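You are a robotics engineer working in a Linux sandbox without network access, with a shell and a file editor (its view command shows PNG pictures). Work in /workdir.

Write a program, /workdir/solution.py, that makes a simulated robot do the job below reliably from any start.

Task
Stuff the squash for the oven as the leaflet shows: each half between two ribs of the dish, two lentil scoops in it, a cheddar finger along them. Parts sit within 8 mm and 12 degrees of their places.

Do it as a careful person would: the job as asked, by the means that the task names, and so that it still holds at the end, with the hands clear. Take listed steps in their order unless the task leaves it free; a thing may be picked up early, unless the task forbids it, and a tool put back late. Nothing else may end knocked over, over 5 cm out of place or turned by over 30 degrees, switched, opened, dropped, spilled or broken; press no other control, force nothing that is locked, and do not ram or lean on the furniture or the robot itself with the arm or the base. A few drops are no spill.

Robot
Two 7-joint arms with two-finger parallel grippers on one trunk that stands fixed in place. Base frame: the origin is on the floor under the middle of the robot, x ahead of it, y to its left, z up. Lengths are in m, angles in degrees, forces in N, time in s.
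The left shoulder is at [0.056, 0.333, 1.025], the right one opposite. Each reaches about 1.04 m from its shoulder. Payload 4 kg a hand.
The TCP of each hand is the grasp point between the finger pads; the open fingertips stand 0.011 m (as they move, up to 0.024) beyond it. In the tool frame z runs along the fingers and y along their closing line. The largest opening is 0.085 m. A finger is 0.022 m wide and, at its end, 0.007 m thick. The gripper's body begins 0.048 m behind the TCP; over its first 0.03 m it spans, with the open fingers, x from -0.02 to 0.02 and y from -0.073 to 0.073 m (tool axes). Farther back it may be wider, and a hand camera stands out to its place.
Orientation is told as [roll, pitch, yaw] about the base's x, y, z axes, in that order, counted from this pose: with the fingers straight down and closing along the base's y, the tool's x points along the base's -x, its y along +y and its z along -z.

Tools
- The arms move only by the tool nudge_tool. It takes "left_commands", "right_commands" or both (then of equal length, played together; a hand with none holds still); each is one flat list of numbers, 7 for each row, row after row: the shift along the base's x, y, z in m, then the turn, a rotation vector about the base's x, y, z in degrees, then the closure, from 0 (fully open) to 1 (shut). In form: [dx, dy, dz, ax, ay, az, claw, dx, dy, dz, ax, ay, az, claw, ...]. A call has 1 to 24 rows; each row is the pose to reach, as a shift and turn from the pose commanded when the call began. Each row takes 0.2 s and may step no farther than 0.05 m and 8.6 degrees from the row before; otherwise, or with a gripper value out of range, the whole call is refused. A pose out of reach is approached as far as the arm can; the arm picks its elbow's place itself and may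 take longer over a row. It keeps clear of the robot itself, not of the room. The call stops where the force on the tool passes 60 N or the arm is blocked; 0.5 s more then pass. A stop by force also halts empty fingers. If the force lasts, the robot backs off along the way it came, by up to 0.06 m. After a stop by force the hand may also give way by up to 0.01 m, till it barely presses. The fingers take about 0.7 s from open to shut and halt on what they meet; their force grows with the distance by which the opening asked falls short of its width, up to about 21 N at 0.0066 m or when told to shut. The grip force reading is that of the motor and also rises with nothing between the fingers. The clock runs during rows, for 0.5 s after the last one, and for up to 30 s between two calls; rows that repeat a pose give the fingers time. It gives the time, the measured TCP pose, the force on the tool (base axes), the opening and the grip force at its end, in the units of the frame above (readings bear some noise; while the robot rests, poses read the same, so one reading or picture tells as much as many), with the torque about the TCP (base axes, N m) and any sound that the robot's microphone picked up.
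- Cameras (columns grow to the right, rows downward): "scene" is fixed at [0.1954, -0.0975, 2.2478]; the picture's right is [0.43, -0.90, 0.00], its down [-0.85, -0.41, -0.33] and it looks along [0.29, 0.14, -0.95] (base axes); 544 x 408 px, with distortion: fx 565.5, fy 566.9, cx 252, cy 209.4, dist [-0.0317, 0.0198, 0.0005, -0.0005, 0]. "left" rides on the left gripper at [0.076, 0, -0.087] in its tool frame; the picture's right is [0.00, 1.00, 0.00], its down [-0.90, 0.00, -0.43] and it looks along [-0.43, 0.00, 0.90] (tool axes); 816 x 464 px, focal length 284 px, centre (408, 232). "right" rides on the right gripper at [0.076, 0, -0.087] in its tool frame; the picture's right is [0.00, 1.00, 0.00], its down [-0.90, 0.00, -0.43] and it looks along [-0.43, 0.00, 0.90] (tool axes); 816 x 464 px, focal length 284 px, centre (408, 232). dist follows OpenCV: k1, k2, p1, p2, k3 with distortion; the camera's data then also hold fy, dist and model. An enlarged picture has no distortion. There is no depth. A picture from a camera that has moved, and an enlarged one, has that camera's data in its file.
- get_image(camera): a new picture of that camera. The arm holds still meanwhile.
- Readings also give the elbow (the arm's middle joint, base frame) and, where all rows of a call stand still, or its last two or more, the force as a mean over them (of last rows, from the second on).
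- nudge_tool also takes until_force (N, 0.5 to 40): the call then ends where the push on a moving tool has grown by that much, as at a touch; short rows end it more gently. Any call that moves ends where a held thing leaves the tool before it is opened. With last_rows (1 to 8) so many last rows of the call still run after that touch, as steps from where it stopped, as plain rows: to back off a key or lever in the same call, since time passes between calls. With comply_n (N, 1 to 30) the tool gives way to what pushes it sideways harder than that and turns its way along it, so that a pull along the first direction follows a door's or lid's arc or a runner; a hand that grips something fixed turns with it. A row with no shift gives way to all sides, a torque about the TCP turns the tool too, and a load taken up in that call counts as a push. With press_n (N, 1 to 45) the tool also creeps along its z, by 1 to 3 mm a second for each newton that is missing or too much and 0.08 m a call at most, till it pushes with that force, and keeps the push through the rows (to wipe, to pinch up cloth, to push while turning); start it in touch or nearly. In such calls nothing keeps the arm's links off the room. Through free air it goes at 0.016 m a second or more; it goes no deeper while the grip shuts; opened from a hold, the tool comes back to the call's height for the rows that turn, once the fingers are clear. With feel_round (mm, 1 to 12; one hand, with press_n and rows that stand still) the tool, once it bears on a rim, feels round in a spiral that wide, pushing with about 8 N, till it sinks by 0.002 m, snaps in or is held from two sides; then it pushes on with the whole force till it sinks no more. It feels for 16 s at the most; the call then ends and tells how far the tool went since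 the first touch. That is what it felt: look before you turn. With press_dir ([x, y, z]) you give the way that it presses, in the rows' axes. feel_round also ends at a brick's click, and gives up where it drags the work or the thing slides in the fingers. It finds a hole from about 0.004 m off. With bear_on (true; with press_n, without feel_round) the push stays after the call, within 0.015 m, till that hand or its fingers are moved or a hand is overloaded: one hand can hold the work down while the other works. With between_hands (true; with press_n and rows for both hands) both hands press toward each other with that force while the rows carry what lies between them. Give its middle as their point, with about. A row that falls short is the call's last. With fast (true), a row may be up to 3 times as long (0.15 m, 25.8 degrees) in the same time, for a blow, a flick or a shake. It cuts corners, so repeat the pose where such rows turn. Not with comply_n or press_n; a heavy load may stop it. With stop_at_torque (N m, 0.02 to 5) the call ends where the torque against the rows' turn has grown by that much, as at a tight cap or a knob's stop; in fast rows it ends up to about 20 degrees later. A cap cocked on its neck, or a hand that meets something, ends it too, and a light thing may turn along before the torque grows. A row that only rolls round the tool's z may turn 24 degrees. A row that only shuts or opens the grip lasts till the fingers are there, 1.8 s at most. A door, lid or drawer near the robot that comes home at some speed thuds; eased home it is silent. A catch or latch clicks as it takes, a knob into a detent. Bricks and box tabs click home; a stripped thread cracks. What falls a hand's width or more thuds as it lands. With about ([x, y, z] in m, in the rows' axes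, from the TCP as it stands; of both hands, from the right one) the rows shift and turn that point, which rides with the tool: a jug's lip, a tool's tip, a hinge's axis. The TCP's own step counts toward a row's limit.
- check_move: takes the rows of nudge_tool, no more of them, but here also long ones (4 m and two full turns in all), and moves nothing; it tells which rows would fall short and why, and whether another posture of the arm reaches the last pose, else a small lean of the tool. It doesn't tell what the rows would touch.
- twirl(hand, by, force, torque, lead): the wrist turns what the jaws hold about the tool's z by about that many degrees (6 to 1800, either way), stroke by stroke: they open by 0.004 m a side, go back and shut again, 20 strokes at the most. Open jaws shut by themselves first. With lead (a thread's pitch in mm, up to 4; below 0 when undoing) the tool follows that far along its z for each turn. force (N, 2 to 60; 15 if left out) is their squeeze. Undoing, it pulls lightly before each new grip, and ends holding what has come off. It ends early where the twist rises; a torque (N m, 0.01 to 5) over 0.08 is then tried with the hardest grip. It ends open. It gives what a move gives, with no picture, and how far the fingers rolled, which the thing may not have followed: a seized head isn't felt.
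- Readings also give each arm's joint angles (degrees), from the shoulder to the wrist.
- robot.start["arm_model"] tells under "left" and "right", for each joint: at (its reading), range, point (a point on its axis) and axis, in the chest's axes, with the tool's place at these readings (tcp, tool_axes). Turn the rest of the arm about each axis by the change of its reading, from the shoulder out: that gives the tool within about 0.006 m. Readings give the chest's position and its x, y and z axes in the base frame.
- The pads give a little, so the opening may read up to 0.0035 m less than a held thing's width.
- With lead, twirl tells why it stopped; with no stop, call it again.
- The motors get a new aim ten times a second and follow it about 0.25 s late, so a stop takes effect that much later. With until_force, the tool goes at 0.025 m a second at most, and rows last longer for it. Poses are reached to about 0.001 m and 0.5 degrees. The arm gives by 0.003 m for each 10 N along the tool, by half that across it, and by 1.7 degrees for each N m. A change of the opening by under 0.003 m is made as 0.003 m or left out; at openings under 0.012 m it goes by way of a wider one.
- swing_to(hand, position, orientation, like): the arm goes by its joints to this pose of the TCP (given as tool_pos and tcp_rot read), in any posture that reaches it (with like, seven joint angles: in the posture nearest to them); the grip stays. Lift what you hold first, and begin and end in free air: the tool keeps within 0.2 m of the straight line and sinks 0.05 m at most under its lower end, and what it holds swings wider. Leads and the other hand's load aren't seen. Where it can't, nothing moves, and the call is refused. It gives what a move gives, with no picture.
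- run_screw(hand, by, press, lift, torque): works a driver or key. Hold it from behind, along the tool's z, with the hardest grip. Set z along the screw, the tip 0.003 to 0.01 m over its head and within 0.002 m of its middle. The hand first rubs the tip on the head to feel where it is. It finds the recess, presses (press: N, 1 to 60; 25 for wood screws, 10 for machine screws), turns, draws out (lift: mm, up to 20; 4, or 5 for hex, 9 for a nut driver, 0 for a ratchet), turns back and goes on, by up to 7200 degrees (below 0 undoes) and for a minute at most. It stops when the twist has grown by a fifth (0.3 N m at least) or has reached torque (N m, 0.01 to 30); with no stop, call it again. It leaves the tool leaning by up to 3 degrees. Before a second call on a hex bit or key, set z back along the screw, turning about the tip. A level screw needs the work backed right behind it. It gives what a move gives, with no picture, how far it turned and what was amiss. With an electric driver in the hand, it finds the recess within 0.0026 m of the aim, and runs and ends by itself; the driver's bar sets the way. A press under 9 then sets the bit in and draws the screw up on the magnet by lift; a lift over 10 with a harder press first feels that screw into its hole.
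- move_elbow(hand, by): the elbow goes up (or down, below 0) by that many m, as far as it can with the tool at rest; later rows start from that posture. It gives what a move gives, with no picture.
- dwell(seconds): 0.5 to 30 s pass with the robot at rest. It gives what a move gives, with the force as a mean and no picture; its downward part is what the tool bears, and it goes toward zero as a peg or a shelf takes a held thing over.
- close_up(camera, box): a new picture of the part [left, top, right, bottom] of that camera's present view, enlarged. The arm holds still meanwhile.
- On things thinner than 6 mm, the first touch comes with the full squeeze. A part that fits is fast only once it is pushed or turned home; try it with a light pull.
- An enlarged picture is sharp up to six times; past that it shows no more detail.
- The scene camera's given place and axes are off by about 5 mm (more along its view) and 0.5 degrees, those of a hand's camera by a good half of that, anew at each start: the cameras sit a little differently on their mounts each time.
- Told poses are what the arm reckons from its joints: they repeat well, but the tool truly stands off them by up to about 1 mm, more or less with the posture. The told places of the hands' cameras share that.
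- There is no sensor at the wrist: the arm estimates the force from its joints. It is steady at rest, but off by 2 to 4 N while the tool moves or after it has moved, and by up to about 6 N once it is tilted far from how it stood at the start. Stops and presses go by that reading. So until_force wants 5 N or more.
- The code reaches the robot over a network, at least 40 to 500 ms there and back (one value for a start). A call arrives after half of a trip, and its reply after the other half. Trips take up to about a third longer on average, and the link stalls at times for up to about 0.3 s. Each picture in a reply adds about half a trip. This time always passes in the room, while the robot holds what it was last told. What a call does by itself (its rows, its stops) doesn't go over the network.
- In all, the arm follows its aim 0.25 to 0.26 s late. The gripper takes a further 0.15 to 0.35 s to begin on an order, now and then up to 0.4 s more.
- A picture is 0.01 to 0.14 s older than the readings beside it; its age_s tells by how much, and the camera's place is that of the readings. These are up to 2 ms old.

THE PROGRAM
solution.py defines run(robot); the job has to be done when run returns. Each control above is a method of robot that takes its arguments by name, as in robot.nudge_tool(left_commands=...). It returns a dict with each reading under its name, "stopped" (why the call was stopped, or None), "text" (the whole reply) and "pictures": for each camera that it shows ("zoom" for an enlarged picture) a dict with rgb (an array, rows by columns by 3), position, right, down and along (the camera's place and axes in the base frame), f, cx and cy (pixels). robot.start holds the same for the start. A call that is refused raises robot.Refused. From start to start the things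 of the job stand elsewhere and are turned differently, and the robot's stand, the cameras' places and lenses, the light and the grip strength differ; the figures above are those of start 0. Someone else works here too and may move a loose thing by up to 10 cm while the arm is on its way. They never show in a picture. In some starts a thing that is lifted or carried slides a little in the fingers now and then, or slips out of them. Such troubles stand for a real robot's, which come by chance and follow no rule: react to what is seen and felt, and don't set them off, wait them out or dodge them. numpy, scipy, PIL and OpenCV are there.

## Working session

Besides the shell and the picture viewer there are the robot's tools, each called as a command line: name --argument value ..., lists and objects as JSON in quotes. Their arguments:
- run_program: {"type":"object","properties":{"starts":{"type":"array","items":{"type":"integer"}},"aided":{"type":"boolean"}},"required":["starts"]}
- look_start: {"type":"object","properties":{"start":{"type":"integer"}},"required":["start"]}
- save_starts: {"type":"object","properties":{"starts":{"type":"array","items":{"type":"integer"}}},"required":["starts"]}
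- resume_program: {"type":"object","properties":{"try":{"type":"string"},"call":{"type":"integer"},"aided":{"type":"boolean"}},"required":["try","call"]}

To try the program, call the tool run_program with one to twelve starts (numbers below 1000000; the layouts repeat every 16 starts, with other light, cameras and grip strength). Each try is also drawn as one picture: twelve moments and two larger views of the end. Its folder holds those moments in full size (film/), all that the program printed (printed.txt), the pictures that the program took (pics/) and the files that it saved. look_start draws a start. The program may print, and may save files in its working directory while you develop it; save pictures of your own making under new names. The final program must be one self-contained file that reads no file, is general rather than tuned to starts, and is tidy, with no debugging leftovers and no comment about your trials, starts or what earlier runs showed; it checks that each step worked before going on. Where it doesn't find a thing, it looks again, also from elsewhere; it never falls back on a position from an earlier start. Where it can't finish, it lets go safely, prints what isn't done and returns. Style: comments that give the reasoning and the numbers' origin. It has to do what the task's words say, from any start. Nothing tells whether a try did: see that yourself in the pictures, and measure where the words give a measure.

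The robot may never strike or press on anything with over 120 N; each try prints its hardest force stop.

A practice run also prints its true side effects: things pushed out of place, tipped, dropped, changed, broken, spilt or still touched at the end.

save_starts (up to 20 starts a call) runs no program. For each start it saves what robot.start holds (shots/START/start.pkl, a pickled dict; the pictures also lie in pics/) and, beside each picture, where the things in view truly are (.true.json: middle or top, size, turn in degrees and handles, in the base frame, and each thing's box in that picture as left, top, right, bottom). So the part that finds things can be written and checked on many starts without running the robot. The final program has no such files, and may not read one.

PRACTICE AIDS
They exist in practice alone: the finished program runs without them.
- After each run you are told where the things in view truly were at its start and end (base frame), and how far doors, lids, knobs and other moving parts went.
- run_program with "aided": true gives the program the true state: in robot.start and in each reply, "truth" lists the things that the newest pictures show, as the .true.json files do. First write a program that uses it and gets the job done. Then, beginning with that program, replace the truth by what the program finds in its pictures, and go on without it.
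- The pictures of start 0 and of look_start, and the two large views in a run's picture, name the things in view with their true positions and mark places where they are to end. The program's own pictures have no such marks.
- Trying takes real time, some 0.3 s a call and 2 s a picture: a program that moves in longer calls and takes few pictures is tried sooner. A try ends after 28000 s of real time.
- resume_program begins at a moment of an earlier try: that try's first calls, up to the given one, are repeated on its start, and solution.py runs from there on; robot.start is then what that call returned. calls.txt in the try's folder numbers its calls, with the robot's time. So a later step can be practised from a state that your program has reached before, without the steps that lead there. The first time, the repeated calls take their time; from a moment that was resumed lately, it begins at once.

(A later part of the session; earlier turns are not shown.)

```bash
cd /workdir && cat solution.py | sed -n 780,1090p
```

```text
        return hand.look()

    def dish_views(self):
        """Ever farther views in which to seek the dish."""
        yield self.look_down(self.hand, self.scene.dish.pos, 0.16) if self.scene.dish else self.hand.look()
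        for y in (0.05, -0.05, -0.3, 0.3):
            yield self.look_down(self.left if y > 0 else self.right, [0.62, y], 0.3)

    def survey(self, again):
        """Find the dish and every part anew; the second time in a row, from other points."""
        scene = self.scene
        overview = next((view for view in self.dish_views() if scene.locate_dish(view)), None)
        if overview is None:
            return False
        scene.things = [thing for thing in scene.things if scene.in_dish(thing)]
        views = [overview]
        for hand in sorted((self.left, self.right), key=lambda hand: hand is not self.hand):
            for y, height in ((0.17, 0.15), (0.29, 0.15), (0.41, 0.15)) if again else ((0.25, 0.23),):
                views.append(self.look_down(hand, scene.area.pos + [0, hand.sign * y, 0], height))
                scene.update(views[-1])
        if again or any(scene.in_dish(thing) for thing in scene.things):
            slots = [self.look_down(self.hand, seat.pos, 0.10) for seat in scene.places(HALF)[::-self.hand.sign]]
            scene.locate_dish(slots[1])   # by the same camera as the parts in it: its error then cancels
            for view in slots:
                scene.update(view)
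            scene.things = distinct([scene.examine(thing, slots) if scene.in_dish(thing) and not scene.covered(thing)
                                     else thing for thing in scene.things])
            views = slots + views
        if scene.stage():
            scene.search(scene.stage(), views)
        return True

    def misses(self, thing):
        return [grasp for other, grasp in self.missed if other.kind is thing.kind and other.off(thing) < 0.01]

    def next_job(self, kind):
        """A part and its place (None: the board). Strays in the dish come first, then the parts nearest
        to it, so that none is carried over another; one that was missed waits. They fill the dish from
        the far end; the cheddar, which lies on both sides, goes to the slots in the order it lies in."""
        scene = self.scene

        def across(thing):
            return scene.dish.local(thing.pos)[1]

        loose = [thing for thing in scene.of(kind) if thing not in scene.placed(kind)]
        places = sorted(scene.open_places(kind), key=across)
        free = sorted((thing for thing in loose if len(self.misses(thing)) < TRIES and not scene.covered(thing)),
                      key=lambda thing: 0.2 * len(self.misses(thing)) - thing.match)[:len(places)]
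        for thing in sorted(free, key=lambda t: (not scene.in_dish(t), len(self.misses(t)), scene.dish.outside(t.pos))):
            clear = [place for place in places
                     if all(other.outside(place.points).min() > 0 for other in loose if other is not thing)]
            if thing.lying and scene.nested(thing) and self.misses(thing):
                # The fingers need room at its ends, so the other scoop has to come out of that half.
                for other in filter(scene.nested, scene.things):
                    if other is not thing and other.off(thing) < 0.05 and len(self.misses(other)) < TRIES:
                        return other, None
            if scene.in_dish(thing):
                return thing, min(clear, key=thing.off, default=None)
            if kind is CHEDDAR and clear == places:
                return thing, places[sorted(free, key=across).index(thing)]
            if clear:
                return thing, max(clear, key=lambda p: (round(abs(across(p) - across(thing)), 2), p.pos[0]))
        return None

    def ways(self, thing, hold):
        """The headings and leans in which a thing can be gripped: with the width to grip, the lean
        that stands it up, and the tilt left then. A cheddar on its edge is turned by its ends."""
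        kind, askew = thing.kind, thing.tilt > ASKEW
        step = {HALF: 180, SCOOP: 15, CHEDDAR: 90}[kind]
        give = max(np.ptp(kind.ring[:, 1]) - hold.width, 0)   # a scoop feels narrower than it looks
        for heading in np.arange(-180, 181, step) + (0 if kind is SCOOP and not thing.lying else thing.yaw):
            if abs(heading) > 105:   # farther round, the wrist would be beyond the thing
                continue
            usual = not askew and (kind is SCOOP or abs(fold(heading - thing.yaw)) < 45)
            width = hold.width if usual or kind is HALF else np.ptp(turn(-heading).apply(thing.points)[:, 1]) - give
            if thing.by_ends(heading):
                width = kind.height - 0.001   # less the give of the pads
            up = turn(-heading).apply(thing.rot.apply(UP))
            pitch = np.degrees(np.arctan2(up[0], up[2])) if askew else 0
            for lean in sorted({*hold.leans, *LEANS}):
                end_lean = np.clip(lean + pitch, LEANS[0], LEANS[-1])
                tilt_left = np.degrees(np.arccos(np.clip(turn(lean - end_lean, 'y').apply(up)[2], -1, 1)))
                yield heading, lean, width, end_lean, tilt_left, usual and lean in hold.leans

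    def grasps(self, thing, hold, place):
        """Every grasp that has room, with a cost. The costs rank what is given up first where it
        is tight: heading, then lean and opening, then depth, and last the margin for the fingers."""
        scene = self.scene
        obstacles = [scene.dish] + [other for other in scene.things if other is not thing and other.off(thing) < 0.15]
        waist = thing.at([0, hold.side, hold.waist - thing.kind.height / 2])
        if hold.side and waist[2] < thing.pos[2]:   # the lower wall of a half that has rolled over
            return
        lowest = hold.low + (waist[2] - hold.waist if hold.side else max(thing.bottom, scene.level))
        for heading, lean, width, end_lean, tilt_left, direct in self.ways(thing, hold):
            rot, direct = attitude(heading, lean), direct and place is not None
            tcp = partial(grip_point, waist, heading=heading, lean=lean, gap=width)
            # A scoop on its side slides out of a grip above its axis, unless that is by its flat ends.
            highest = waist[2] + 0.003 if thing.lying and not thing.by_ends(heading) else thing.top - 0.0035
            for share, margin in product((1, 0.65, 0.43), (0.004, 0.001, -0.002)):
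                opening = width + share * hold.spare
                fingers = rot.apply(gripper_points(round(width, 3), round(opening, 3)))
                level = lowest + scene.lift(tcp(lowest) + fingers, obstacles, margin)
                if level > lowest:
                    level += scene.lift(tcp(level) + fingers, obstacles, margin)
                if level > highest or opening > FULL_OPENING:
                    continue
                # A grip that ends above the waist only just holds: it needs steep fingers, and no turn.
                weak = level > waist[2]
                cost = abs(heading) / 90 + 2.1 * (1 - share) + 200 * (level - lowest) + 500 * (0.004 - margin)
                cost += 800 * (level - waist[2]) + abs(lean) / 20 if weak else 0
                # A wall is the poorer hold, except on a half that has rolled: its belly slides from the pads.
                cost += 3 - tilt_left / 4 if hold.side else 0
                if direct:
                    cost += 0.6 * hold.leans.index(lean)
                else:
                    cost += 3 + (thing.tilt if weak else tilt_left) / 15 + abs(lean - hold.leans[0]) / 200
                offset, let_go_lean = rot.inv().apply(thing.pos - tcp(level)), lean if weak else end_lean
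                for hand in (self.left, self.right):
                    yield cost, Grasp(hand, hold, heading, lean, let_go_lean, offset, width, opening, direct)

    def plan(self, thing, place):
        """The cheapest grasp within reach: best with the hand on that side, and unlike any that failed."""
        missed, beside = self.misses(thing), thing.pos[1] - self.scene.area.pos[1]

        def price(option):
            cost, grasp = option
            hand = grasp.hand
            failures = sum(2 + (abs(old.heading - grasp.heading) + abs(old.lean - grasp.lean) < 20)
                           for old in missed if old and old.hold is grasp.hold)
            return (cost + failures + 10 * max(0, -hand.sign * beside) + 0.2 * (hand is not self.hand)
                    + 0.3 * (grasp.heading * hand.sign > 0))

        options = [option for hold in thing.kind.holds for option in self.grasps(thing, hold, place)]
        for _, grasp in sorted(options, key=price):
            poses = [grasp.pose(thing.pos + 0.07 * UP)] + ([grasp.pose(place.pos, place.yaw)] if grasp.direct else [])
            if all(grasp.hand.reaches(*pose) for pose in poses):
                return grasp
        return None

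    def inspect(self, thing):
        """Look at a part from above, and from three sides too unless it plainly lies flat on the
        board. Gives it as it is now (None if it has gone) and the view from above."""
        scene = self.scene
        hand = self.hand if scene.in_dish(thing) else self.left if thing.pos[1] > scene.area.pos[1] else self.right
        above = self.look_down(hand, thing.pos, 0.10)
        scene.update(above)
        thing = min((other for other in scene.of(thing.kind) if other.off(thing) < 0.025), key=thing.off, default=None)
        if thing and (scene.in_dish(thing) or thing.match < 0.95 or thing.lying
                      or thing.kind is SCOOP and above.smooth(thing)):
            sides = [self.look_down(hand, thing.pos + [x, y, 0], 0.10) for x, y in ((0, 0.08), (-0.07, 0), (0, -0.08))]
            scene.things.remove(thing)
            thing = scene.examine(thing, [above] + sides)
            scene.things.append(thing)
        return thing, above

    def pick(self, sought, place):
        """Grip a part. Gives the grasp and the part as it was gripped, or None."""
        scene = self.scene
        stray = sought not in scene.placed(sought.kind)
        thing, above = self.inspect(sought)
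        if stray and thing and thing in scene.placed(thing.kind):
            scene.passed.append(thing)
            return None
        grasp = self.plan(thing, place) if thing else None
        self.missed.append((thing or sought, grasp))   # until it is in the hand
        if grasp is None:
            return None
        # A last look with the fingers 0.012 over all that is near, in case it has just been moved.
        hand, (pos, rot) = self.use(grasp.hand), grasp.pose(thing.pos)
        tops = [other.top for other in scene.things + [scene.dish] if other.outside(thing.pos) < 0.045]
        tips = (pos + rot.apply(gripper_points(grasp.width)))[:, 2].min()
        pos = pos + (max(tops) + 0.012 - tips) * UP
        if not hand.travel(pos, rot, max(self.safe_height, pos[2]), grasp.opening):
            return None
        near = hand.look()
        close, both = fit(thing, [near]), fit(thing, [above, near], height=0.01)
        if not grasp.direct:   # the views from all round told its pose better than this one can
            close = replace(thing, match=close.match + 0.2)
        if close.match < 0.4 or close.off(thing) > 0.008:
            return None
        if thing.tilt < 1 and abs(thing.bottom - scene.level) < 0.002 and abs(both.bottom - scene.level) < 0.005:
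            scene.levels.append(both.bottom - 0.0005)   # each part on the board tells its height anew
            scene.level = np.median(scene.levels)
            close.pos[2] = scene.level + thing.kind.height / 2
        if thing.kind is not SCOOP:
            grasp.heading += fold(close.yaw - thing.yaw)
        if hand.lower(*grasp.pose(close.pos)) > (0.003 if grasp.direct else 0.006) or not hand.take_hold(grasp.width):
            return None
        scene.things.remove(thing)
        self.missed.pop()
        return grasp, close

    def sight(self, place, view):
        """Find what a held part is to go on, in the same view as the part: errors then cancel."""
        if place.kind is HALF:
            return self.scene.locate_dish(view)
        half = min(self.scene.of(HALF), key=place.off)
        again = fit(half, [view])
        if again.match > 0.6:
            half.pos, half.rot = again.pos, again.rot
        return again.match > 0.6

    def deliver(self, grasp, held, place):
        """Carry a part (held is its pose in the tool frame) to its place, and let it down there."""
        scene, hand, kind = self.scene, grasp.hand, held.kind
        pos, rot = grasp.pose(place.pos, place.yaw)
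        if not hand.move((np.r_[pos[:2], hand.pos[2]], rot), step=0.025):
            return False
        fingers, floor = gripper_points(grasp.width, grasp.width + LET_GO), 0
        for lowered in (False, True):
            view = hand.look()
            if not (hand.holds() and (self.sight(place, view) or lowered)):
                return False
            place = min(scene.places(kind), key=place.off)
            # It may have slid in the fingers. Too little of a scoop shows to tell its height.
            expected = Thing(kind, hand.pos + hand.rot.apply(held.pos), hand.rot * held.rot)
            seen, slid = fit(expected, [view]), fit(expected, [view], height=0.01)
            if kind is not SCOOP and slid.pos[2] < seen.pos[2] - 0.003:
                seen = slid
            if seen.match > 0.4:
                held = Thing(kind, hand.rot.inv().apply(seen.pos - hand.pos), hand.rot.inv() * seen.rot)
                held.pos[1] = grasp.offset[1]   # sideways, the pads place it better than a picture does
            skew = 0 if kind is SCOOP else fold(place.yaw - replace(held, rot=hand.rot * held.rot).yaw)
            rot = turn(skew) * hand.rot
            pos = place.pos + 0.001 * UP - rot.apply(held.pos)
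            # The hollow is too narrow for the fingers, so a scoop is let go just over the rim.
            obstacles = [thing for thing in scene.things if thing.off(place) < 0.12] + [scene.dish]
            pos[2] = max(pos[2] + scene.lift(pos + rot.apply(fingers), obstacles, 0.001), floor)
            if np.linalg.norm(pos - hand.pos) > 0.0012 and hand.lower(pos, rot) > 0.012:
                return False
            if hand.pos[2] > pos[2] + 0.002:   # it touched down early: take the push off it again
                floor = hand.pos[2] + 0.002
        return True

    def lay_aside(self, grasp, held):
        """Put a held part down on a free spot of the board, turned as near to upright as the hand
        can; from there it falls level. The board's middle line is 0.022 before that of the dish."""
        scene, hand = self.scene, grasp.hand
        carry, rot = attitude(0, grasp.lean), attitude(0, grasp.end_lean)
        part = rot.apply(held.points)
        shape = np.r_[part, rot.apply(gripper_points(min(grasp.width + LET_GO, FULL_OPENING)))]
        shape = shape[shape[:, 2] < shape[:, 2].min() + 0.05]
        spots = [scene.area.at([x - 0.022, side * y, 0]) - part.mean(0)
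                 for x in (0, -0.04, 0.03) for side in (1, -1) for y in np.arange(0.18, 0.365, 0.01)]
        spots = [np.r_[spot[:2], scene.level + 0.002 - shape[:, 2].min()] for spot in spots]

        def merit(pos):
            room = min(thing.outside(pos + shape).min() for thing in scene.things + [scene.dish])
            return hand.reaches(pos, rot), min(room, 0.015) - 0.03 * np.linalg.norm(pos - hand.pos)

        pos = max(spots, key=merit)
        over = np.r_[pos[:2], hand.pos[2]]
        # It is turned only over the spot if the arm can do that, so that a slip ends on the board.
        if hand.move((over, carry if hand.reaches(over, carry) else rot), (over, rot), step=0.025) or hand.holds():
            hand.lower(pos, rot)
        hand.grip(grasp.width + LET_GO)

    def transfer(self, thing, place):
        """Move one part, and tell whether it was then seen to sit in its place."""
        scene, kind = self.scene, thing.kind
        picked = self.pick(thing, place)
        if picked is None:
            return False
        grasp, part = picked
        hand = grasp.hand
        held = Thing(kind, hand.rot.inv().apply(part.pos - hand.pos), hand.rot.inv() * part.rot)
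        # Carried low, so that it doesn't fall far: 0.011 over the tallest thing.
        tallest = max(other.top for other in scene.things + [scene.dish])
        height = hand.pos[2] + max(tallest + 0.011 - part.bottom, 0.02)
        if not (hand.rise(height, step=0.012) and hand.holds() and grasp.direct and self.deliver(grasp, held, place)):
            if hand.holds():
                hand.rise(height, step=0.012)
                self.lay_aside(grasp, held)
            return False
        hand.grip(grasp.width + LET_GO)
        place = min(scene.places(kind), key=place.off)
        scene.things.append(replace(place))
        view = self.look_down(hand, min(scene.places(HALF), key=place.off).pos, 0.10)
        scene.locate_dish(view)
        scene.update(view)
        return scene.occupant(min(scene.places(kind), key=place.off)) is not None

    def work(self):
        """Survey, then move parts until a step of the leaflet is through or something is amiss."""
        self.prepare()
        idle = 0
        for _ in range(ROUNDS):
            if not self.survey(again=idle > 0) or self.scene.stage() is None:
                return
            kind = self.scene.stage()
            job = self.next_job(kind)
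            idle = 0 if job else idle + 1
            if idle > 1:
                return
            while job and self.transfer(*job) and self.scene.stage() is kind:
                job = self.next_job(kind)


def run(robot):
    cook = Cook(robot)
    cook.work()
    for hand in (cook.hand, cook.left, cook.right):
        hand.rest()
    scene = cook.scene
    if scene.dish is None:
        print('Nothing is done: the dish was not found.')
        return
    undone = [f'{len(scene.open_places(kind))} x {kind.name}' for kind in PARTS if scene.open_places(kind)]
    print('Not in place: ' + ', '.join(undone) if undone else 'All three halves are stuffed.')
```

```bash
cd /workdir && cat dev/lg.sh; ls -d tries/*056* 2>/dev/null | head; ls; d=$(ls -d */056_start11111 2>/dev/null | head -1); echo $d; wc -l $d/printed.txt; grep -n -E "PICK|pick|GRIP|grip|lay|LAY" $d/printed.txt | cut -c1-170 | sed -n 1,90p
```

```text
#!/bin/bash
# lg.sh run a b : compact log
awk -v a=$2 -v b=$3 '$1>=a && $1<=b' runs/$1/log.txt | grep -v -E "calibrate|examined" | sed -E 's/^([0-9]+ [0-9]+s survey [A-Za-z]+ <dish [0-9.-]+ [0-9.-]+).*/\1/; s/ off\[.*\]\]/]/; s/ s[01]\.[0-9]+//g; s/^([0-9]+) [0-9]+s/\1/; s/^([0-9]+ done).*/\1/' | cut -c1-${4:-130} | grep -v -E "^[0-9]+ (TROUBLE|picked|NOPICK)"
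dev
pics
runs
shots
solution.py
start0
runs/056_start11111
2 runs/056_start11111/printed.txt
```

```bash
cd /workdir && bash dev/lg.sh 056_start11111 135 520 150 | head -150; cat runs/056_start11111/printed.txt
```

```text
138 survey False <dish 594.8 -0.3
148 inspect <scoop 606.1 187.8 775.8 y-6.8 t85 m0.96 err 1.1 0.8 0.8 TILT88>
148 plan [left h-97 l55>-10 w30.7 o45 ASIDE]
152 stopped left stopped in row 3 (left hand): the held thing left the tool;  3.8 -1.4 -0.9 [-0.3, -0.4, -0.2] [-29.4, 72.1, -37.1, 72.2, -19.3, 61.1,
153 NOGRIP 0.03069 0.04469 0.0452 0.1
167 survey False <dish 594.7 -0.2
169 inspect <scoop 647.4 -195.8 774.4 y-0.3 t0 m1.00 err 0.4 -0.8 1.4>
169 plan [right h0 l30>30 w30.7 o45 direct]
173 grip 0.0307 0.028 0.03 10.6
183 done
185 inspect <scoop 647.3 -265.8 774.3 y3.6 t0 m1.00 err 0.3 -0.8 1.3>
185 plan [right h0 l30>30 w30.7 o45 direct]
189 grip 0.0307 0.028 0.0304 8.6
198 done
200 inspect <scoop 558.4 -277.7 774.3 y3.4 t0 m1.00 err 0.4 -0.7 1.3>
200 plan [right h0 l-10>-10 w30.7 o45 direct]
204 grip 0.0307 0.028 0.0304 8
211 TIPPED 0 1 -2.502
228 survey False <dish 595.1 -0.1
236 inspect <scoop 603.2 -2.9 792.8 y-76.7 t92 m0.87 err 1.2 0.1 0.8 TILT88>
236 plan [left h-77 l30>-10 w26.0 o35 ASIDE]
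240 grip 0.026 0.0233 0.0256 10.3
244 LAID [617.7, 250.0, 801.5]
258 survey False <dish 594.9 -0.3
268 inspect <scoop 602.6 250.4 776.2 y-2.8 t86 m1.00 err 0.6 -0.6 1.2 TILT88>
268 plan [left h-93 l-10>55 w30.7 o45 ASIDE]
274 grip 0.03069 0.0271 0.0292 9.8
279 LAID [593.1, 250.4, 788.1]
286 SWING
294 survey False <dish 595.0 -0.1
298 inspect <scoop 599.4 249.4 774.2 y1.8 t0 m1.00 err 0.4 0.4 1.2>
298 plan [left h0 l0>0 w30.7 o45 ASIDE]
298 plan [left h0 l30>30 w30.7 o45 direct]
302 stopped left stopped in row 3 (left hand): the held thing left the tool;  0.6 1.8 -0.5 [-0.1, 0.0, -0.4] [20.3, 39.7, 11.6, 118.6, 5.4, -7.3, -18.
304 stopped left stopped in row 3 (left hand): the held thing left the tool;  0.8 1.3 -0.5 [0.0, 0.1, -0.1] [20.3, 39.7, 11.6, 118.7, 5.4, -7.3, -18.8
305 NOGRIP 0.0307 0.0447 0.0448 0
319 survey False <dish 595.0 -0.2
321 inspect <scoop 660.2 -320.7 773.8 y10.0 t0 m0.96 err 0.2 -0.7 0.8>
321 plan [right h0 l30>30 w30.7 o45 direct]
327 grip 0.0307 0.0271 0.0292 9.2
337 done
339 inspect <scoop 572.4 -335.6 773.4 y-0.2 t0 m1.00 err 0.4 -0.6 0.4>
339 plan [right h0 l30>30 w30.7 o45 direct]
343 grip 0.0307 0.028 0.0304 8.6
352 done
355 SWING
363 inspect <scoop 606.8 187.3 774.9 y-6.0 t84 m0.93 err 0.8 0.3 -0.1 TILT88>
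363 plan [left h84 l-10>55 w30.7 o45 ASIDE]
371 grip 0.03068 0.0251 0.0276 9.9
376 LAID [593.7, 319.5, 787.4]
390 survey False <dish 594.7 -0.3
394 inspect <scoop 605.1 319.3 773.3 y10.3 t0 m1.00 err 1.1 -0.7 0.3>
394 plan [left h0 l0>0 w30.7 o45 ASIDE]
394 plan [left h0 l30>30 w30.7 o45 direct]
402 grip 0.0307 0.0251 0.0276 8.9
426 survey False <dish 594.6 -0.6
430 inspect <scoop 599.4 249.0 773.3 y10.2 t0 m0.98 err 0.4 0.0 0.3>
430 plan [left h-30 l30>30 w30.7 o45 direct]
436 stopped left stopped in row 3 (left hand): the held thing left the tool;  2 0.8 -0.8 [0.2, 0.0, -0.1] [20.2, 42.9, 28.9, 116.9, -100.3, 32.6, 120.
439 NOGRIP 0.0307 0.0447 0.0444 0
453 survey False <dish 594.6 -0.3
463 inspect <scoop 599.9 248.9 771.4 y-0.7 t9 m0.88 err 0.9 -0.1 -1.6>
463 plan [left h30 l30>30 w30.7 o45 direct]
471 grip 0.0307 0.0247 0.0272 6.5
480 done
493 survey False <dish 594.8 -0.7
501 inspect <scoop 615.9 -81.1 790.1 y-12.8 t0 m0.66 err 0.9 -0.1 0.1>
514 survey False <dish 595.1 -0.5
All three halves are stuffed.
calls 624 troubles 13 drops 2 max tilt 0
```

run_program --starts '[12000,12101,12202,12303,12404,12505,12606,12707,12808,12909,13010,13111]'

```text
start 12000: the program ran to its end; ended at 420 s after 248 calls; force stops 0; side effects: none; picture: runs/057_start12000/film.png
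truly, at the start (base frame, m): hollow squash half middle [0.712, 0.455, 0.775], turned -90.0 degrees; lentil stuffing scoop middle [0.747, -0.095, 0.773], turned -90.0 degrees; lentil stuffing scoop middle [0.68, -0.077, 0.773], turned -76.0 degrees; cheddar finger middle [0.602, 0.425, 0.765], turned 0.0 degrees; hollow squash half middle [0.712, 0.372, 0.775], turned -90.0 degrees; lentil stuffing scoop middle [0.756, -0.155, 0.773], turned -68.0 degrees; lentil stuffing scoop middle [0.672, -0.165, 0.773], turned -90.0 degrees; cheddar finger middle [0.602, 0.31, 0.765], turned 0.0 degrees; hollow squash half middle [0.712, 0.289, 0.775], turned -90.0 degrees; lentil stuffing scoop middle [0.747, -0.235, 0.773], turned -90.0 degrees; lentil stuffing scoop middle [0.672, -0.235, 0.773], turned -90.0 degrees; cheddar finger middle [0.602, -0.165, 0.765], turned 0.0 degrees; walnut carving board middle [0.672, 0.1, 0.755], turned -90.0 degrees; ribbed oven dish middle [0.694, 0.1, 0.773], turned -90.0 degrees
truly, at the end (base frame, m): hollow squash half middle [0.692, 0.182, 0.78], turned -90.0 degrees; lentil stuffing scoop middle [0.673, 0.181, 0.79], turned -90.0 degrees; lentil stuffing scoop middle [0.711, 0.181, 0.79], turned -77.0 degrees; cheddar finger middle [0.693, 0.181, 0.809], turned 91.0 degrees; hollow squash half middle [0.693, 0.101, 0.78], turned -90.0 degrees; lentil stuffing scoop middle [0.714, 0.101, 0.79], turned -72.0 degrees; lentil stuffing scoop middle [0.674, 0.101, 0.79], turned -90.0 degrees; cheddar finger middle [0.695, 0.101, 0.809], turned 91.0 degrees; hollow squash half middle [0.693, 0.019, 0.78], turned -90.0 degrees; lentil stuffing scoop middle [0.713, 0.018, 0.79], turned -90.0 degrees; lentil stuffing scoop middle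 [0.675, 0.018, 0.79], turned -90.0 degrees; cheddar finger middle [0.694, 0.019, 0.809], turned -90.0 degrees; cream side plate middle [0.76, 0.658, 0.76], turned -8.0 degrees
All three halves are stuffed.

start 12101: the program ran to its end; ended at 479 s after 244 calls; force stops 0; side effects: none; picture: runs/057_start12101/film.png
truly, at the start (base frame, m): hollow squash half middle [0.712, 0.255, 0.775], turned -90.0 degrees; lentil stuffing scoop middle [0.747, -0.295, 0.773], turned -90.0 degrees; lentil stuffing scoop middle [0.666, -0.309, 0.773], turned -96.0 degrees; cheddar finger middle [0.583, 0.217, 0.765], turned 161.0 degrees; hollow squash half middle [0.712, 0.172, 0.775], turned -90.0 degrees; lentil stuffing scoop middle [0.747, -0.365, 0.773], turned -90.0 degrees; lentil stuffing scoop middle [0.672, -0.365, 0.773], turned -90.0 degrees; cheddar finger middle [0.588, 0.11, 0.765], turned -89.0 degrees; hollow squash half middle [0.712, 0.089, 0.775], turned -90.0 degrees; lentil stuffing scoop middle [0.747, -0.435, 0.773], turned -90.0 degrees; lentil stuffing scoop middle [0.672, -0.435, 0.773], turned -90.0 degrees; cheddar finger middle [0.602, -0.365, 0.765], turned 0.0 degrees
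truly, at the end (base frame, m): hollow squash half middle [0.693, -0.019, 0.78], turned -90.0 degrees; lentil stuffing scoop middle [0.713, -0.019, 0.79], turned -90.0 degrees; lentil stuffing scoop middle [0.675, -0.018, 0.79], turned -99.0 degrees; cheddar finger middle [0.694, -0.019, 0.809], turned 90.0 degrees; hollow squash half middle [0.693, -0.101, 0.78], turned -90.0 degrees; lentil stuffing scoop middle [0.711, -0.103, 0.79], turned -92.0 degrees; lentil stuffing scoop middle [0.675, -0.102, 0.79], turned -90.0 degrees; cheddar finger middle [0.694, -0.101, 0.809], turned -89.0 degrees; hollow squash half middle [0.692, -0.183, 0.78], turned -90.0 degrees; lentil stuffing scoop middle [0.712, -0.183, 0.79], turned -90.0 degrees; lentil stuffing scoop middle [0.674, -0.183, 0.79], turned -90.0 degrees; cheddar finger middle [0.694, -0.183, 0.809], turned -91.0 degrees; cream side plate middle [0.745, 0.448, 0.76], turned -10.0 degrees
All three halves are stuffed.

start 12202: the program ran to its end; ended at 470 s after 267 calls; force stops 0; side effects: none; picture: runs/057_start12202/film.png
truly, at the start (base frame, m): hollow squash half middle [0.712, 0.405, 0.775], turned -90.0 degrees; lentil stuffing scoop middle [0.747, -0.145, 0.773], turned -90.0 degrees; lentil stuffing scoop middle [0.672, -0.145, 0.773], turned -90.0 degrees; cheddar finger middle [0.602, 0.375, 0.765], turned 0.0 degrees; hollow squash half middle [0.712, 0.322, 0.775], turned -90.0 degrees; lentil stuffing scoop middle [0.747, -0.215, 0.773], turned -90.0 degrees; lentil stuffing scoop middle [0.672, -0.215, 0.773], turned -90.0 degrees; cheddar finger middle [0.602, 0.26, 0.765], turned 0.0 degrees; hollow squash half middle [0.712, 0.239, 0.775], turned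 -90.0 degrees; lentil stuffing scoop middle [0.734, -0.269, 0.773], turned -128.0 degrees; lentil stuffing scoop middle [0.672, -0.285, 0.773], turned -90.0 degrees; cheddar finger middle [0.593, -0.217, 0.765], turned -161.0 degrees; walnut carving board middle [0.672, 0.05, 0.755], turned -90.0 degrees; ribbed oven dish middle [0.694, 0.05, 0.773], turned -90.0 degrees
truly, at the end (base frame, m): hollow squash half middle [0.693, 0.131, 0.78], turned -90.0 degrees; lentil stuffing scoop middle [0.674, 0.131, 0.79], turned -90.0 degrees; lentil stuffing scoop middle [0.713, 0.132, 0.79], turned -89.0 degrees; cheddar finger middle [0.695, 0.132, 0.809], turned 90.0 degrees; hollow squash half middle [0.693, 0.05, 0.78], turned -90.0 degrees; lentil stuffing scoop middle [0.712, 0.049, 0.79], turned -90.0 degrees; lentil stuffing scoop middle [0.675, 0.051, 0.79], turned -90.0 degrees; cheddar finger middle [0.694, 0.05, 0.809], turned 91.0 degrees; hollow squash half middle [0.693, -0.032, 0.78], turned -90.0 degrees; lentil stuffing scoop middle [0.711, -0.032, 0.79], turned -132.0 degrees; lentil stuffing scoop middle [0.675, -0.032, 0.79], turned -97.0 degrees; cheddar finger middle [0.694, -0.032, 0.809], turned -90.0 degrees; cream side plate middle [0.754, 0.612, 0.76], turned -7.0 degrees
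All three halves are stuffed.

start 12303: the program ran to its end; ended at 574 s after 269 calls; force stops 0; side effects: none; picture: runs/057_start12303/film.png
truly, at the start (base frame, m): hollow squash half middle [0.712, 0.305, 0.775], turned -90.0 degrees; lentil stuffing scoop middle [0.747, -0.245, 0.773], turned -90.0 degrees; lentil stuffing scoop middle [0.672, -0.245, 0.773], turned -90.0 degrees; cheddar finger middle [0.602, 0.275, 0.765], turned 0.0 degrees; hollow squash half middle [0.712, 0.222, 0.775], turned -90.0 degrees; lentil stuffing scoop middle [0.747, -0.315, 0.773], turned -90.0 degrees; lentil stuffing scoop middle [0.672, -0.315, 0.773], turned -90.0 degrees; cheddar finger middle [0.602, 0.16, 0.765], turned 0.0 degrees; hollow squash half middle [0.712, 0.139, 0.775], turned -90.0 degrees; lentil stuffing scoop middle [0.766, -0.366, 0.773], turned -53.0 degrees; lentil stuffing scoop middle [0.672, -0.385, 0.773], turned -90.0 degrees; cheddar finger middle [0.602, -0.315, 0.765], turned 0.0 degrees; walnut carving board middle [0.672, -0.05, 0.755], turned -90.0 degrees; ribbed oven dish middle [0.694, -0.05, 0.773], turned -90.0 degrees
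truly, at the end (base frame, m): hollow squash half middle [0.693, 0.032, 0.78], turned -90.0 degrees; lentil stuffing scoop middle [0.674, 0.033, 0.79], turned -90.0 degrees; lentil stuffing scoop middle [0.711, 0.031, 0.79], turned -89.0 degrees; cheddar finger middle [0.694, 0.032, 0.809], turned 91.0 degrees; hollow squash half middle [0.693, -0.051, 0.78], turned -90.0 degrees; lentil stuffing scoop middle [0.711, -0.052, 0.79], turned -89.0 degrees; lentil stuffing scoop middle [0.675, -0.05, 0.79], turned -89.0 degrees; cheddar finger middle [0.695, -0.051, 0.809], turned 89.0 degrees; hollow squash half middle [0.693, -0.132, 0.78], turned -90.0 degrees; lentil stuffing scoop middle [0.712, -0.133, 0.79], turned -49.0 degrees; lentil stuffing scoop middle [0.674, -0.132, 0.79], turned -90.0 degrees; cheddar finger middle [0.694, -0.131, 0.809], turned -90.0 degrees; cream side plate middle [0.703, 0.53, 0.76], turned 32.0 degrees
All three halves are stuffed.

start 12404: the program ran to its end; ended at 475 s after 257 calls; force stops 0; side effects: none; picture: runs/057_start12404/film.png
truly, at the start (base frame, m): hollow squash half middle [0.662, 0.405, 0.775], turned -90.0 degrees; lentil stuffing scoop middle [0.697, -0.145, 0.773], turned -90.0 degrees; lentil stuffing scoop middle [0.622, -0.145, 0.773], turned -90.0 degrees; cheddar finger middle [0.552, 0.375, 0.765], turned 0.0 degrees; hollow squash half middle [0.662, 0.322, 0.775], turned -90.0 degrees; lentil stuffing scoop middle [0.697, -0.215, 0.773], turned -90.0 degrees; lentil stuffing scoop middle [0.622, -0.215, 0.773], turned -90.0 degrees; cheddar finger middle [0.552, 0.26, 0.765], turned 0.0 degrees; hollow squash half middle [0.662, 0.239, 0.775], turned -90.0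 degrees; lentil stuffing scoop middle [0.697, -0.285, 0.773], turned -90.0 degrees; lentil stuffing scoop middle [0.622, -0.285, 0.773], turned -90.0 degrees; cheddar finger middle [0.532, -0.224, 0.765], turned -67.0 degrees; ribbed oven dish middle [0.644, 0.05, 0.773], turned -90.0 degrees; walnut carving board middle [0.622, 0.05, 0.755], turned -90.0 degrees; squash leaflet middle [0.882, -0.117, 0.883], turned -94.0 degrees
truly, at the end (base frame, m): hollow squash half middle [0.643, 0.131, 0.78], turned -90.0 degrees; lentil stuffing scoop middle [0.625, 0.132, 0.79], turned -90.0 degrees; lentil stuffing scoop middle [0.662, 0.13, 0.79], turned -90.0 degrees; cheddar finger middle [0.644, 0.131, 0.809], turned 91.0 degrees; hollow squash half middle [0.643, 0.05, 0.78], turned -90.0 degrees; lentil stuffing scoop middle [0.626, 0.05, 0.79], turned -91.0 degrees; lentil stuffing scoop middle [0.662, 0.05, 0.79], turned -90.0 degrees; cheddar finger middle [0.644, 0.05, 0.809], turned 90.0 degrees; hollow squash half middle [0.643, -0.035, 0.78], turned -92.0 degrees; lentil stuffing scoop middle [0.663, -0.035, 0.79], turned -92.0 degrees; lentil stuffing scoop middle [0.624, -0.035, 0.79], turned -91.0 degrees; cheddar finger middle [0.644, -0.036, 0.809], turned -92.0 degrees; cream side plate middle [0.698, 0.611, 0.76], turned 8.0 degrees
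All three halves are stuffed.

start 12505: the program ran to its end; ended at 579 s after 326 calls; force stops 0; side effects: none; picture: runs/057_start12505/film.png
truly, at the start (base frame, m): hollow squash half middle [0.662, 0.405, 0.775], turned -90.0 degrees; lentil stuffing scoop middle [0.689, -0.152, 0.773], turned 116.0 degrees; lentil stuffing scoop middle [0.633, -0.157, 0.773], turned -67.0 degrees; cheddar finger middle [0.552, 0.375, 0.765], turned 0.0 degrees; hollow squash half middle [0.662, 0.322, 0.775], turned -90.0 degrees; lentil stuffing scoop middle [0.697, -0.215, 0.773], turned -90.0 degrees; lentil stuffing scoop middle [0.635, -0.21, 0.773], turned -7.0 degrees; cheddar finger middle [0.566, 0.244, 0.765], turned -10.0 degrees; hollow squash half middle [0.662, 0.239, 0.775], turned -90.0 degrees; lentil stuffing scoop middle [0.697, -0.285, 0.773], turned -90.0 degrees; lentil stuffing scoop middle [0.622, -0.285, 0.773], turned -90.0 degrees; cheddar finger middle [0.552, -0.215, 0.765], turned 0.0 degrees; walnut carving board middle [0.622, 0.05, 0.755], turned -90.0 degrees; ribbed oven dish middle [0.644, 0.05, 0.773], turned -90.0 degrees
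truly, at the end (base frame, m): hollow squash half middle [0.643, 0.132, 0.78], turned -90.0 degrees; lentil stuffing scoop middle [0.661, 0.133, 0.79], turned -140.0 degrees; lentil stuffing scoop middle [0.624, 0.132, 0.79], turned -110.0 degrees; cheddar finger middle [0.644, 0.132, 0.809], turned 90.0 degrees; hollow squash half middle [0.642, 0.049, 0.78], turned -90.0 degrees; lentil stuffing scoop middle [0.625, 0.049, 0.79], turned -89.0 degrees; lentil stuffing scoop middle [0.66, 0.05, 0.79], turned -9.0 degrees; cheddar finger middle [0.643, 0.049, 0.809], turned 90.0 degrees; hollow squash half middle [0.642, -0.032, 0.78], turned -90.0 degrees; lentil stuffing scoop middle [0.662, -0.032, 0.79], turned -90.0 degrees; lentil stuffing scoop middle [0.624, -0.032, 0.79], turned -91.0 degrees; cheddar finger middle [0.643, -0.033, 0.809], turned -90.0 degrees; cream side plate middle [0.651, 0.631, 0.76], turned 16.0 degrees
All three halves are stuffed.

start 12606: the program ran to its end; ended at 551 s after 315 calls; force stops 0; side effects: none; picture: runs/057_start12606/film.png
truly, at the start (base frame, m): hollow squash half middle [0.612, 0.405, 0.775], turned -90.0 degrees; lentil stuffing scoop middle [0.647, -0.145, 0.773], turned -90.0 degrees; lentil stuffing scoop middle [0.572, -0.145, 0.773], turned -90.0 degrees; cheddar finger middle [0.502, 0.375, 0.765], turned 0.0 degrees; hollow squash half middle [0.612, 0.322, 0.775], turned -90.0 degrees; lentil stuffing scoop middle [0.643, -0.208, 0.773], turned 106.0 degrees; lentil stuffing scoop middle [0.572, -0.215, 0.773], turned -90.0 degrees; cheddar finger middle [0.502, 0.26, 0.765], turned 0.0 degrees; hollow squash half middle [0.612, 0.239, 0.775], turned -90.0 degrees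; lentil stuffing scoop middle [0.647, -0.285, 0.773], turned -90.0 degrees; lentil stuffing scoop middle [0.572, -0.285, 0.773], turned -90.0 degrees; cheddar finger middle [0.502, -0.215, 0.765], turned 0.0 degrees; ribbed oven dish middle [0.594, 0.05, 0.773], turned -90.0 degrees; walnut carving board middle [0.572, 0.05, 0.755], turned -90.0 degrees; squash leaflet middle [0.825, -0.126, 0.883], turned -86.0 degrees
truly, at the end (base frame, m): hollow squash half middle [0.593, 0.132, 0.78], turned -90.0 degrees; lentil stuffing scoop middle [0.575, 0.133, 0.79], turned -90.0 degrees; lentil stuffing scoop middle [0.613, 0.133, 0.79], turned -90.0 degrees; cheddar finger middle [0.594, 0.132, 0.809], turned 91.0 degrees; hollow squash half middle [0.593, 0.051, 0.78], turned -90.0 degrees; lentil stuffing scoop middle [0.612, 0.051, 0.79], turned 93.0 degrees; lentil stuffing scoop middle [0.575, 0.051, 0.79], turned -90.0 degrees; cheddar finger middle [0.594, 0.051, 0.809], turned 90.0 degrees; hollow squash half middle [0.593, -0.031, 0.78], turned -90.0 degrees; lentil stuffing scoop middle [0.613, -0.031, 0.79], turned -89.0 degrees; lentil stuffing scoop middle [0.574, -0.031, 0.79], turned -90.0 degrees; cheddar finger middle [0.594, -0.031, 0.809], turned -91.0 degrees; cream side plate middle [0.615, 0.567, 0.76], turned 1.0 degrees
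All three halves are stuffed.

start 12707: the program ran to its end; ended at 489 s after 273 calls; force stops 0; side effects: none; picture: runs/057_start12707/film.png
truly, at the start (base frame, m): hollow squash half middle [0.612, 0.355, 0.775], turned -90.0 degrees; lentil stuffing scoop middle [0.647, -0.195, 0.773], turned -90.0 degrees; lentil stuffing scoop middle [0.572, -0.195, 0.773], turned -90.0 degrees; cheddar finger middle [0.485, 0.319, 0.765], turned -4.0 degrees; hollow squash half middle [0.612, 0.272, 0.775], turned -90.0 degrees; lentil stuffing scoop middle [0.647, -0.265, 0.773], turned -90.0 degrees; lentil stuffing scoop middle [0.572, -0.265, 0.773], turned -90.0 degrees; cheddar finger middle [0.49, 0.22, 0.765], turned -38.0 degrees; hollow squash half middle [0.612, 0.189, 0.775], turned -90.0 degrees; lentil stuffing scoop middle [0.647, -0.335, 0.773], turned -90.0 degrees; lentil stuffing scoop middle [0.561, -0.326, 0.773], turned 115.0 degrees; cheddar finger middle [0.5, -0.278, 0.765], turned 167.0 degrees; ribbed oven dish middle [0.594, 0.0, 0.773], turned -90.0 degrees; walnut carving board middle [0.572, 0.0, 0.755], turned -90.0 degrees; squash leaflet middle [0.826, -0.194, 0.883], turned -93.0 degrees; cream side plate middle [0.598, 0.543, 0.76], turned 0.0 degrees
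truly, at the end (base frame, m): hollow squash half middle [0.593, 0.082, 0.78], turned -90.0 degrees; lentil stuffing scoop middle [0.575, 0.082, 0.79], turned -90.0 degrees; lentil stuffing scoop middle [0.612, 0.081, 0.79], turned -90.0 degrees; cheddar finger middle [0.593, 0.082, 0.809], turned 91.0 degrees; hollow squash half middle [0.593, 0.001, 0.78], turned -90.0 degrees; lentil stuffing scoop middle [0.575, 0.001, 0.79], turned -90.0 degrees; lentil stuffing scoop middle [0.612, 0.001, 0.79], turned -90.0 degrees; cheddar finger middle [0.593, 0.001, 0.809], turned -91.0 degrees; hollow squash half middle [0.592, -0.082, 0.78], turned -90.0 degrees; lentil stuffing scoop middle [0.574, -0.082, 0.79], turned -91.0 degrees; lentil stuffing scoop middle [0.608, -0.084, 0.79], turned 122.0 degrees; cheddar finger middle [0.594, -0.082, 0.809], turned 90.0 degrees; cream side plate middle [0.598, 0.543, 0.76], turned 0.0 degrees
All three halves are stuffed.

start 12808: the program ran to its end; ended at 440 s after 261 calls; force stops 0; side effects: none; picture: runs/057_start12808/film.png
truly, at the start (base frame, m): hollow squash half middle [0.662, 0.405, 0.775], turned -90.0 degrees; lentil stuffing scoop middle [0.697, -0.145, 0.773], turned -90.0 degrees; lentil stuffing scoop middle [0.622, -0.145, 0.773], turned -90.0 degrees; cheddar finger middle [0.537, 0.359, 0.765], turned 56.0 degrees; hollow squash half middle [0.662, 0.322, 0.775], turned -90.0 degrees; lentil stuffing scoop middle [0.684, -0.215, 0.773], turned -159.0 degrees; lentil stuffing scoop middle [0.622, -0.215, 0.773], turned -90.0 degrees; cheddar finger middle [0.552, 0.26, 0.765], turned 0.0 degrees; hollow squash half middle [0.662, 0.239, 0.775], turned -90.0 degrees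; lentil stuffing scoop middle [0.697, -0.285, 0.773], turned -90.0 degrees; lentil stuffing scoop middle [0.622, -0.285, 0.773], turned -90.0 degrees; cheddar finger middle [0.552, -0.215, 0.765], turned 0.0 degrees; walnut carving board middle [0.622, 0.05, 0.755], turned -90.0 degrees; ribbed oven dish middle [0.644, 0.05, 0.773], turned -90.0 degrees; cream side plate middle [0.649, 0.607, 0.76], turned -22.0 degrees; dinner fork middle [0.855, 0.217, 0.772], turned 19.0 degrees
truly, at the end (base frame, m): hollow squash half middle [0.643, 0.132, 0.78], turned -90.0 degrees; lentil stuffing scoop middle [0.625, 0.132, 0.79], turned -90.0 degrees; lentil stuffing scoop middle [0.663, 0.133, 0.79], turned -90.0 degrees; cheddar finger middle [0.644, 0.133, 0.809], turned 91.0 degrees; hollow squash half middle [0.643, 0.05, 0.78], turned -90.0 degrees; lentil stuffing scoop middle [0.624, 0.05, 0.79], turned -163.0 degrees; lentil stuffing scoop middle [0.662, 0.051, 0.79], turned -90.0 degrees; cheddar finger middle [0.643, 0.05, 0.809], turned 90.0 degrees; hollow squash half middle [0.643, -0.032, 0.78], turned -90.0 degrees; lentil stuffing scoop middle [0.663, -0.033, 0.79], turned -90.0 degrees; lentil stuffing scoop middle [0.624, -0.032, 0.79], turned -90.0 degrees; cheddar finger middle [0.643, -0.033, 0.809], turned -90.0 degrees; cream side plate middle [0.649, 0.607, 0.76], turned -22.0 degrees
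All three halves are stuffed.

start 12909: the program ran to its end; ended at 484 s after 269 calls; force stops 0; side effects: none; picture: runs/057_start12909/film.png
truly, at the start (base frame, m): hollow squash half middle [0.662, 0.405, 0.775], turned -90.0 degrees; lentil stuffing scoop middle [0.697, -0.145, 0.773], turned -90.0 degrees; lentil stuffing scoop middle [0.622, -0.145, 0.773], turned -90.0 degrees; cheddar finger middle [0.552, 0.375, 0.765], turned 0.0 degrees; hollow squash half middle [0.662, 0.322, 0.775], turned -90.0 degrees; lentil stuffing scoop middle [0.694, -0.198, 0.773], turned -160.0 degrees; lentil stuffing scoop middle [0.622, -0.215, 0.773], turned -90.0 degrees; cheddar finger middle [0.542, 0.274, 0.765], turned 47.0 degrees; hollow squash half middle [0.662, 0.239, 0.775], turned -90.0 degrees; lentil stuffing scoop middle [0.697, -0.285, 0.773], turned -90.0 degrees; lentil stuffing scoop middle [0.62, -0.268, 0.773], turned -62.0 degrees; cheddar finger middle [0.552, -0.215, 0.765], turned 0.0 degrees; walnut carving board middle [0.622, 0.05, 0.755], turned -90.0 degrees; ribbed oven dish middle [0.644, 0.05, 0.773], turned -90.0 degrees
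truly, at the end (base frame, m): hollow squash half middle [0.642, 0.132, 0.78], turned -90.0 degrees; lentil stuffing scoop middle [0.625, 0.132, 0.79], turned -136.0 degrees; lentil stuffing scoop middle [0.662, 0.131, 0.79], turned -90.0 degrees; cheddar finger middle [0.643, 0.131, 0.809], turned 90.0 degrees; hollow squash half middle [0.643, 0.05, 0.78], turned -90.0 degrees; lentil stuffing scoop middle [0.662, 0.05, 0.79], turned -166.0 degrees; lentil stuffing scoop middle [0.626, 0.05, 0.79], turned -136.0 degrees; cheddar finger middle [0.645, 0.05, 0.809], turned 89.0 degrees; hollow squash half middle [0.644, -0.033, 0.78], turned -90.0 degrees; lentil stuffing scoop middle [0.626, -0.033, 0.79], turned -98.0 degrees; lentil stuffing scoop middle [0.662, -0.031, 0.79], turned -63.0 degrees; cheddar finger middle [0.644, -0.033, 0.809], turned -90.0 degrees; cream side plate middle [0.734, 0.615, 0.76], turned -15.0 degrees
All three halves are stuffed.

start 13010: the program ran to its end; ended at 480 s after 246 calls; force stops 0; side effects: none; picture: runs/057_start13010/film.png
truly, at the start (base frame, m): hollow squash half middle [0.662, 0.355, 0.775], turned -90.0 degrees; lentil stuffing scoop middle [0.703, -0.214, 0.773], turned 85.0 degrees; lentil stuffing scoop middle [0.622, -0.195, 0.773], turned -90.0 degrees; cheddar finger middle [0.552, 0.325, 0.765], turned 0.0 degrees; hollow squash half middle [0.662, 0.272, 0.775], turned -90.0 degrees; lentil stuffing scoop middle [0.697, -0.265, 0.773], turned -90.0 degrees; lentil stuffing scoop middle [0.622, -0.265, 0.773], turned -90.0 degrees; cheddar finger middle [0.552, 0.21, 0.765], turned 0.0 degrees; hollow squash half middle [0.662, 0.189, 0.775], turned -90.0 degrees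; lentil stuffing scoop middle [0.697, -0.335, 0.773], turned -90.0 degrees; lentil stuffing scoop middle [0.622, -0.335, 0.773], turned -90.0 degrees; cheddar finger middle [0.552, -0.265, 0.765], turned 0.0 degrees; ribbed oven dish middle [0.644, 0.0, 0.773], turned -90.0 degrees; walnut carving board middle [0.622, 0.0, 0.755], turned -90.0 degrees; squash leaflet middle [0.864, -0.166, 0.883], turned -90.0 degrees; dinner fork middle [0.855, 0.167, 0.772], turned 19.0 degrees
truly, at the end (base frame, m): hollow squash half middle [0.643, 0.082, 0.78], turned -90.0 degrees; lentil stuffing scoop middle [0.624, 0.083, 0.79], turned 50.0 degrees; lentil stuffing scoop middle [0.658, 0.084, 0.79], turned -92.0 degrees; cheddar finger middle [0.643, 0.082, 0.809], turned 91.0 degrees; hollow squash half middle [0.643, -0.001, 0.78], turned -90.0 degrees; lentil stuffing scoop middle [0.624, -0.001, 0.79], turned -90.0 degrees; lentil stuffing scoop middle [0.663, 0.0, 0.79], turned -90.0 degrees; cheddar finger middle [0.644, 0.0, 0.809], turned 90.0 degrees; hollow squash half middle [0.643, -0.083, 0.78], turned -90.0 degrees; lentil stuffing scoop middle [0.662, -0.083, 0.79], turned -91.0 degrees; lentil stuffing scoop middle [0.624, -0.083, 0.79], turned -89.0 degrees; cheddar finger middle [0.645, -0.083, 0.809], turned -90.0 degrees; cream side plate middle [0.657, 0.55, 0.76], turned 4.0 degrees
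All three halves are stuffed.

start 13111: the program ran to its end; ended at 515 s after 286 calls; force stops 0; side effects: none; picture: runs/057_start13111/film.png
truly, at the start (base frame, m): hollow squash half middle [0.612, 0.355, 0.775], turned -90.0 degrees; lentil stuffing scoop middle [0.647, -0.195, 0.773], turned -90.0 degrees; lentil stuffing scoop middle [0.572, -0.195, 0.773], turned -90.0 degrees; cheddar finger middle [0.502, 0.325, 0.765], turned 0.0 degrees; hollow squash half middle [0.612, 0.272, 0.775], turned -90.0 degrees; lentil stuffing scoop middle [0.647, -0.265, 0.773], turned -90.0 degrees; lentil stuffing scoop middle [0.558, -0.277, 0.773], turned 60.0 degrees; cheddar finger middle [0.502, 0.21, 0.765], turned 0.0 degrees; hollow squash half middle [0.612, 0.189, 0.775], turned -90.0 degrees; lentil stuffing scoop middle [0.66, -0.32, 0.773], turned 106.0 degrees; lentil stuffing scoop middle [0.572, -0.335, 0.773], turned -90.0 degrees; cheddar finger middle [0.502, -0.265, 0.765], turned 0.0 degrees; ribbed oven dish middle [0.594, 0.0, 0.773], turned -90.0 degrees; walnut carving board middle [0.572, 0.0, 0.755], turned -90.0 degrees
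truly, at the end (base frame, m): hollow squash half middle [0.593, 0.082, 0.78], turned -90.0 degrees; lentil stuffing scoop middle [0.613, 0.082, 0.79], turned -91.0 degrees; lentil stuffing scoop middle [0.575, 0.084, 0.79], turned -90.0 degrees; cheddar finger middle [0.594, 0.081, 0.809], turned 91.0 degrees; hollow squash half middle [0.593, 0.001, 0.78], turned -90.0 degrees; lentil stuffing scoop middle [0.613, 0.002, 0.79], turned -92.0 degrees; lentil stuffing scoop middle [0.575, 0.001, 0.79], turned 59.0 degrees; cheddar finger middle [0.594, 0.001, 0.809], turned 90.0 degrees; hollow squash half middle [0.593, -0.082, 0.78], turned -90.0 degrees; lentil stuffing scoop middle [0.613, -0.083, 0.79], turned 106.0 degrees; lentil stuffing scoop middle [0.575, -0.081, 0.79], turned -91.0 degrees; cheddar finger middle [0.594, -0.081, 0.809], turned -91.0 degrees; cream side plate middle [0.708, 0.535, 0.76], turned -7.0 degrees
All three halves are stuffed.
```

```bash
cd /workdir && cp solution.py dev/main_v6b_validated.py && python3 dev/surveys.py 057; cat dev/surveys.py; cat dev/seq.py; ls runs/057_start12505 runs/057_start12505/pics | head -20
```

```text
12000 surveys 4 82<-65,71,74,80 | 205<-191,196,199,203 | 273<-259,265,267,271
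12101 surveys 4 84<-68,75,77,82 | 202<-188,193,196,200 | 271<-256,262,265,269
12202 surveys 5 51<-37,42,45,47 | 108<-92,98,100,106 | 225<-210,216,218,222 | 293<-280,285,287,291
12303 surveys 5 85<-69,76,78,83 | 208<-193,199,201,205 | 247<-232,236,241,243 | 299<-285,290,293,297
12404 surveys 5 32<-18,22,26,29 | 99<-83,89,91,97 | 216<-202,208,210,214 | 284<-270,275,277,282
12505 surveys 7 83<-67,73,76,80 | 116<-101,107,109,114 | 240<-226,231,234,238 | 260<-250,252,254,257 | 326<-307,312,316,318 | 358<-344,349,351,355
12606 surveys 8 83<-66,73,75,81 | 117<-102,108,110,114 | 160<-151,153,156,158 | 226<-212,218,220,224 | 249<-241,243,245,247 | 279<-266,271,273,277 | 346<-332,338,340,344
12707 surveys 6 32<-18,22,26,28 | 98<-82,88,91,95 | 165<-150,156,158,163 | 232<-218,224,226,230 | 301<-287,293,295,299
12808 surveys 5 82<-66,72,75,79 | 185<-171,176,179,183 | 219<-204,210,213,217 | 287<-273,278,280,285
12909 surveys 5 83<-66,72,75,81 | 203<-189,195,197,201 | 264<-246,250,255,257 | 296<-282,288,290,294
13010 surveys 4 83<-67,74,76,81 | 205<-190,196,198,202 | 274<-260,265,267,272
13111 surveys 6 83<-67,74,76,81 | 117<-102,108,110,114 | 206<-188,196,198,203 | 247<-239,241,243,245 | 315<-302,307,309,313
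"""surveys.py RUN : the pictures that begin each survey, with the four before them"""
import sys,glob,json,numpy as np
from scipy.spatial.transform import Rotation as Rot
s,c=np.sin(np.radians(25.5)),np.cos(np.radians(25.5)); A=np.array([[0,1,0],[-c,0,-s],[-s,0,c]])
def poses(d):
    out=[]
    for f in sorted(glob.glob(d+'/pics/*.json'))[3:]:
        p=json.load(open(f)); n,side=f.split('/')[-1][:-5].split('_')
        rot=Rot.from_matrix(np.array([p['right'],p['down'],p['along']]).T@A)
        out.append((int(n),side[0],p['position']-rot.apply([0.076,0,-0.087])))
    return out
if __name__=='__main__':
  for d in sorted(glob.glob('/workdir/runs/%s_*'%sys.argv[1])):
    P=poses(d); S=[i for i,p in enumerate(P) if abs(p[2][2]-0.92)<0.004 and abs(P[i-1][2][2]-0.91)>0.004]
    print(d.split('start')[1],'surveys',len(S)+1,' | '.join('%d<-%s'%(P[i][0],','.join('%d'%q[0] for q in P[i-4:i])) for i in S))
import sys,glob,cv2,numpy as np
ims=[]
for a in sys.argv[2:]:
    st,ns=a.split(':')
    for n in ns.split(','):
        f=glob.glob('/workdir/runs/%s_start%s/pics/%03d_*.png'%(sys.argv[1],st,int(n)))[0]
        im=cv2.imread(f)[:400,150:670]; im=cv2.resize(im,(390,300),interpolation=cv2.INTER_AREA); cv2.putText(im,'%s:%s'%(st,n),(5,20),0,0.6,(255,0,255),2); ims.append(im)
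while len(ims)%4: ims.append(ims[0]*0)
cv2.imwrite('/tmp/a.png',np.vstack([np.hstack(ims[i:i+4]) for i in range(0,len(ims),4)]))
runs/057_start12505:
calls.txt
film
film.png
pics
printed.txt
solution.py

runs/057_start12505/pics:
000_left.json
000_left.png
000_right.json
000_right.png
000_scene.json
000_scene.png
010_right.json
010_right.png
014_left.json
014_left.png
015_left.json
```

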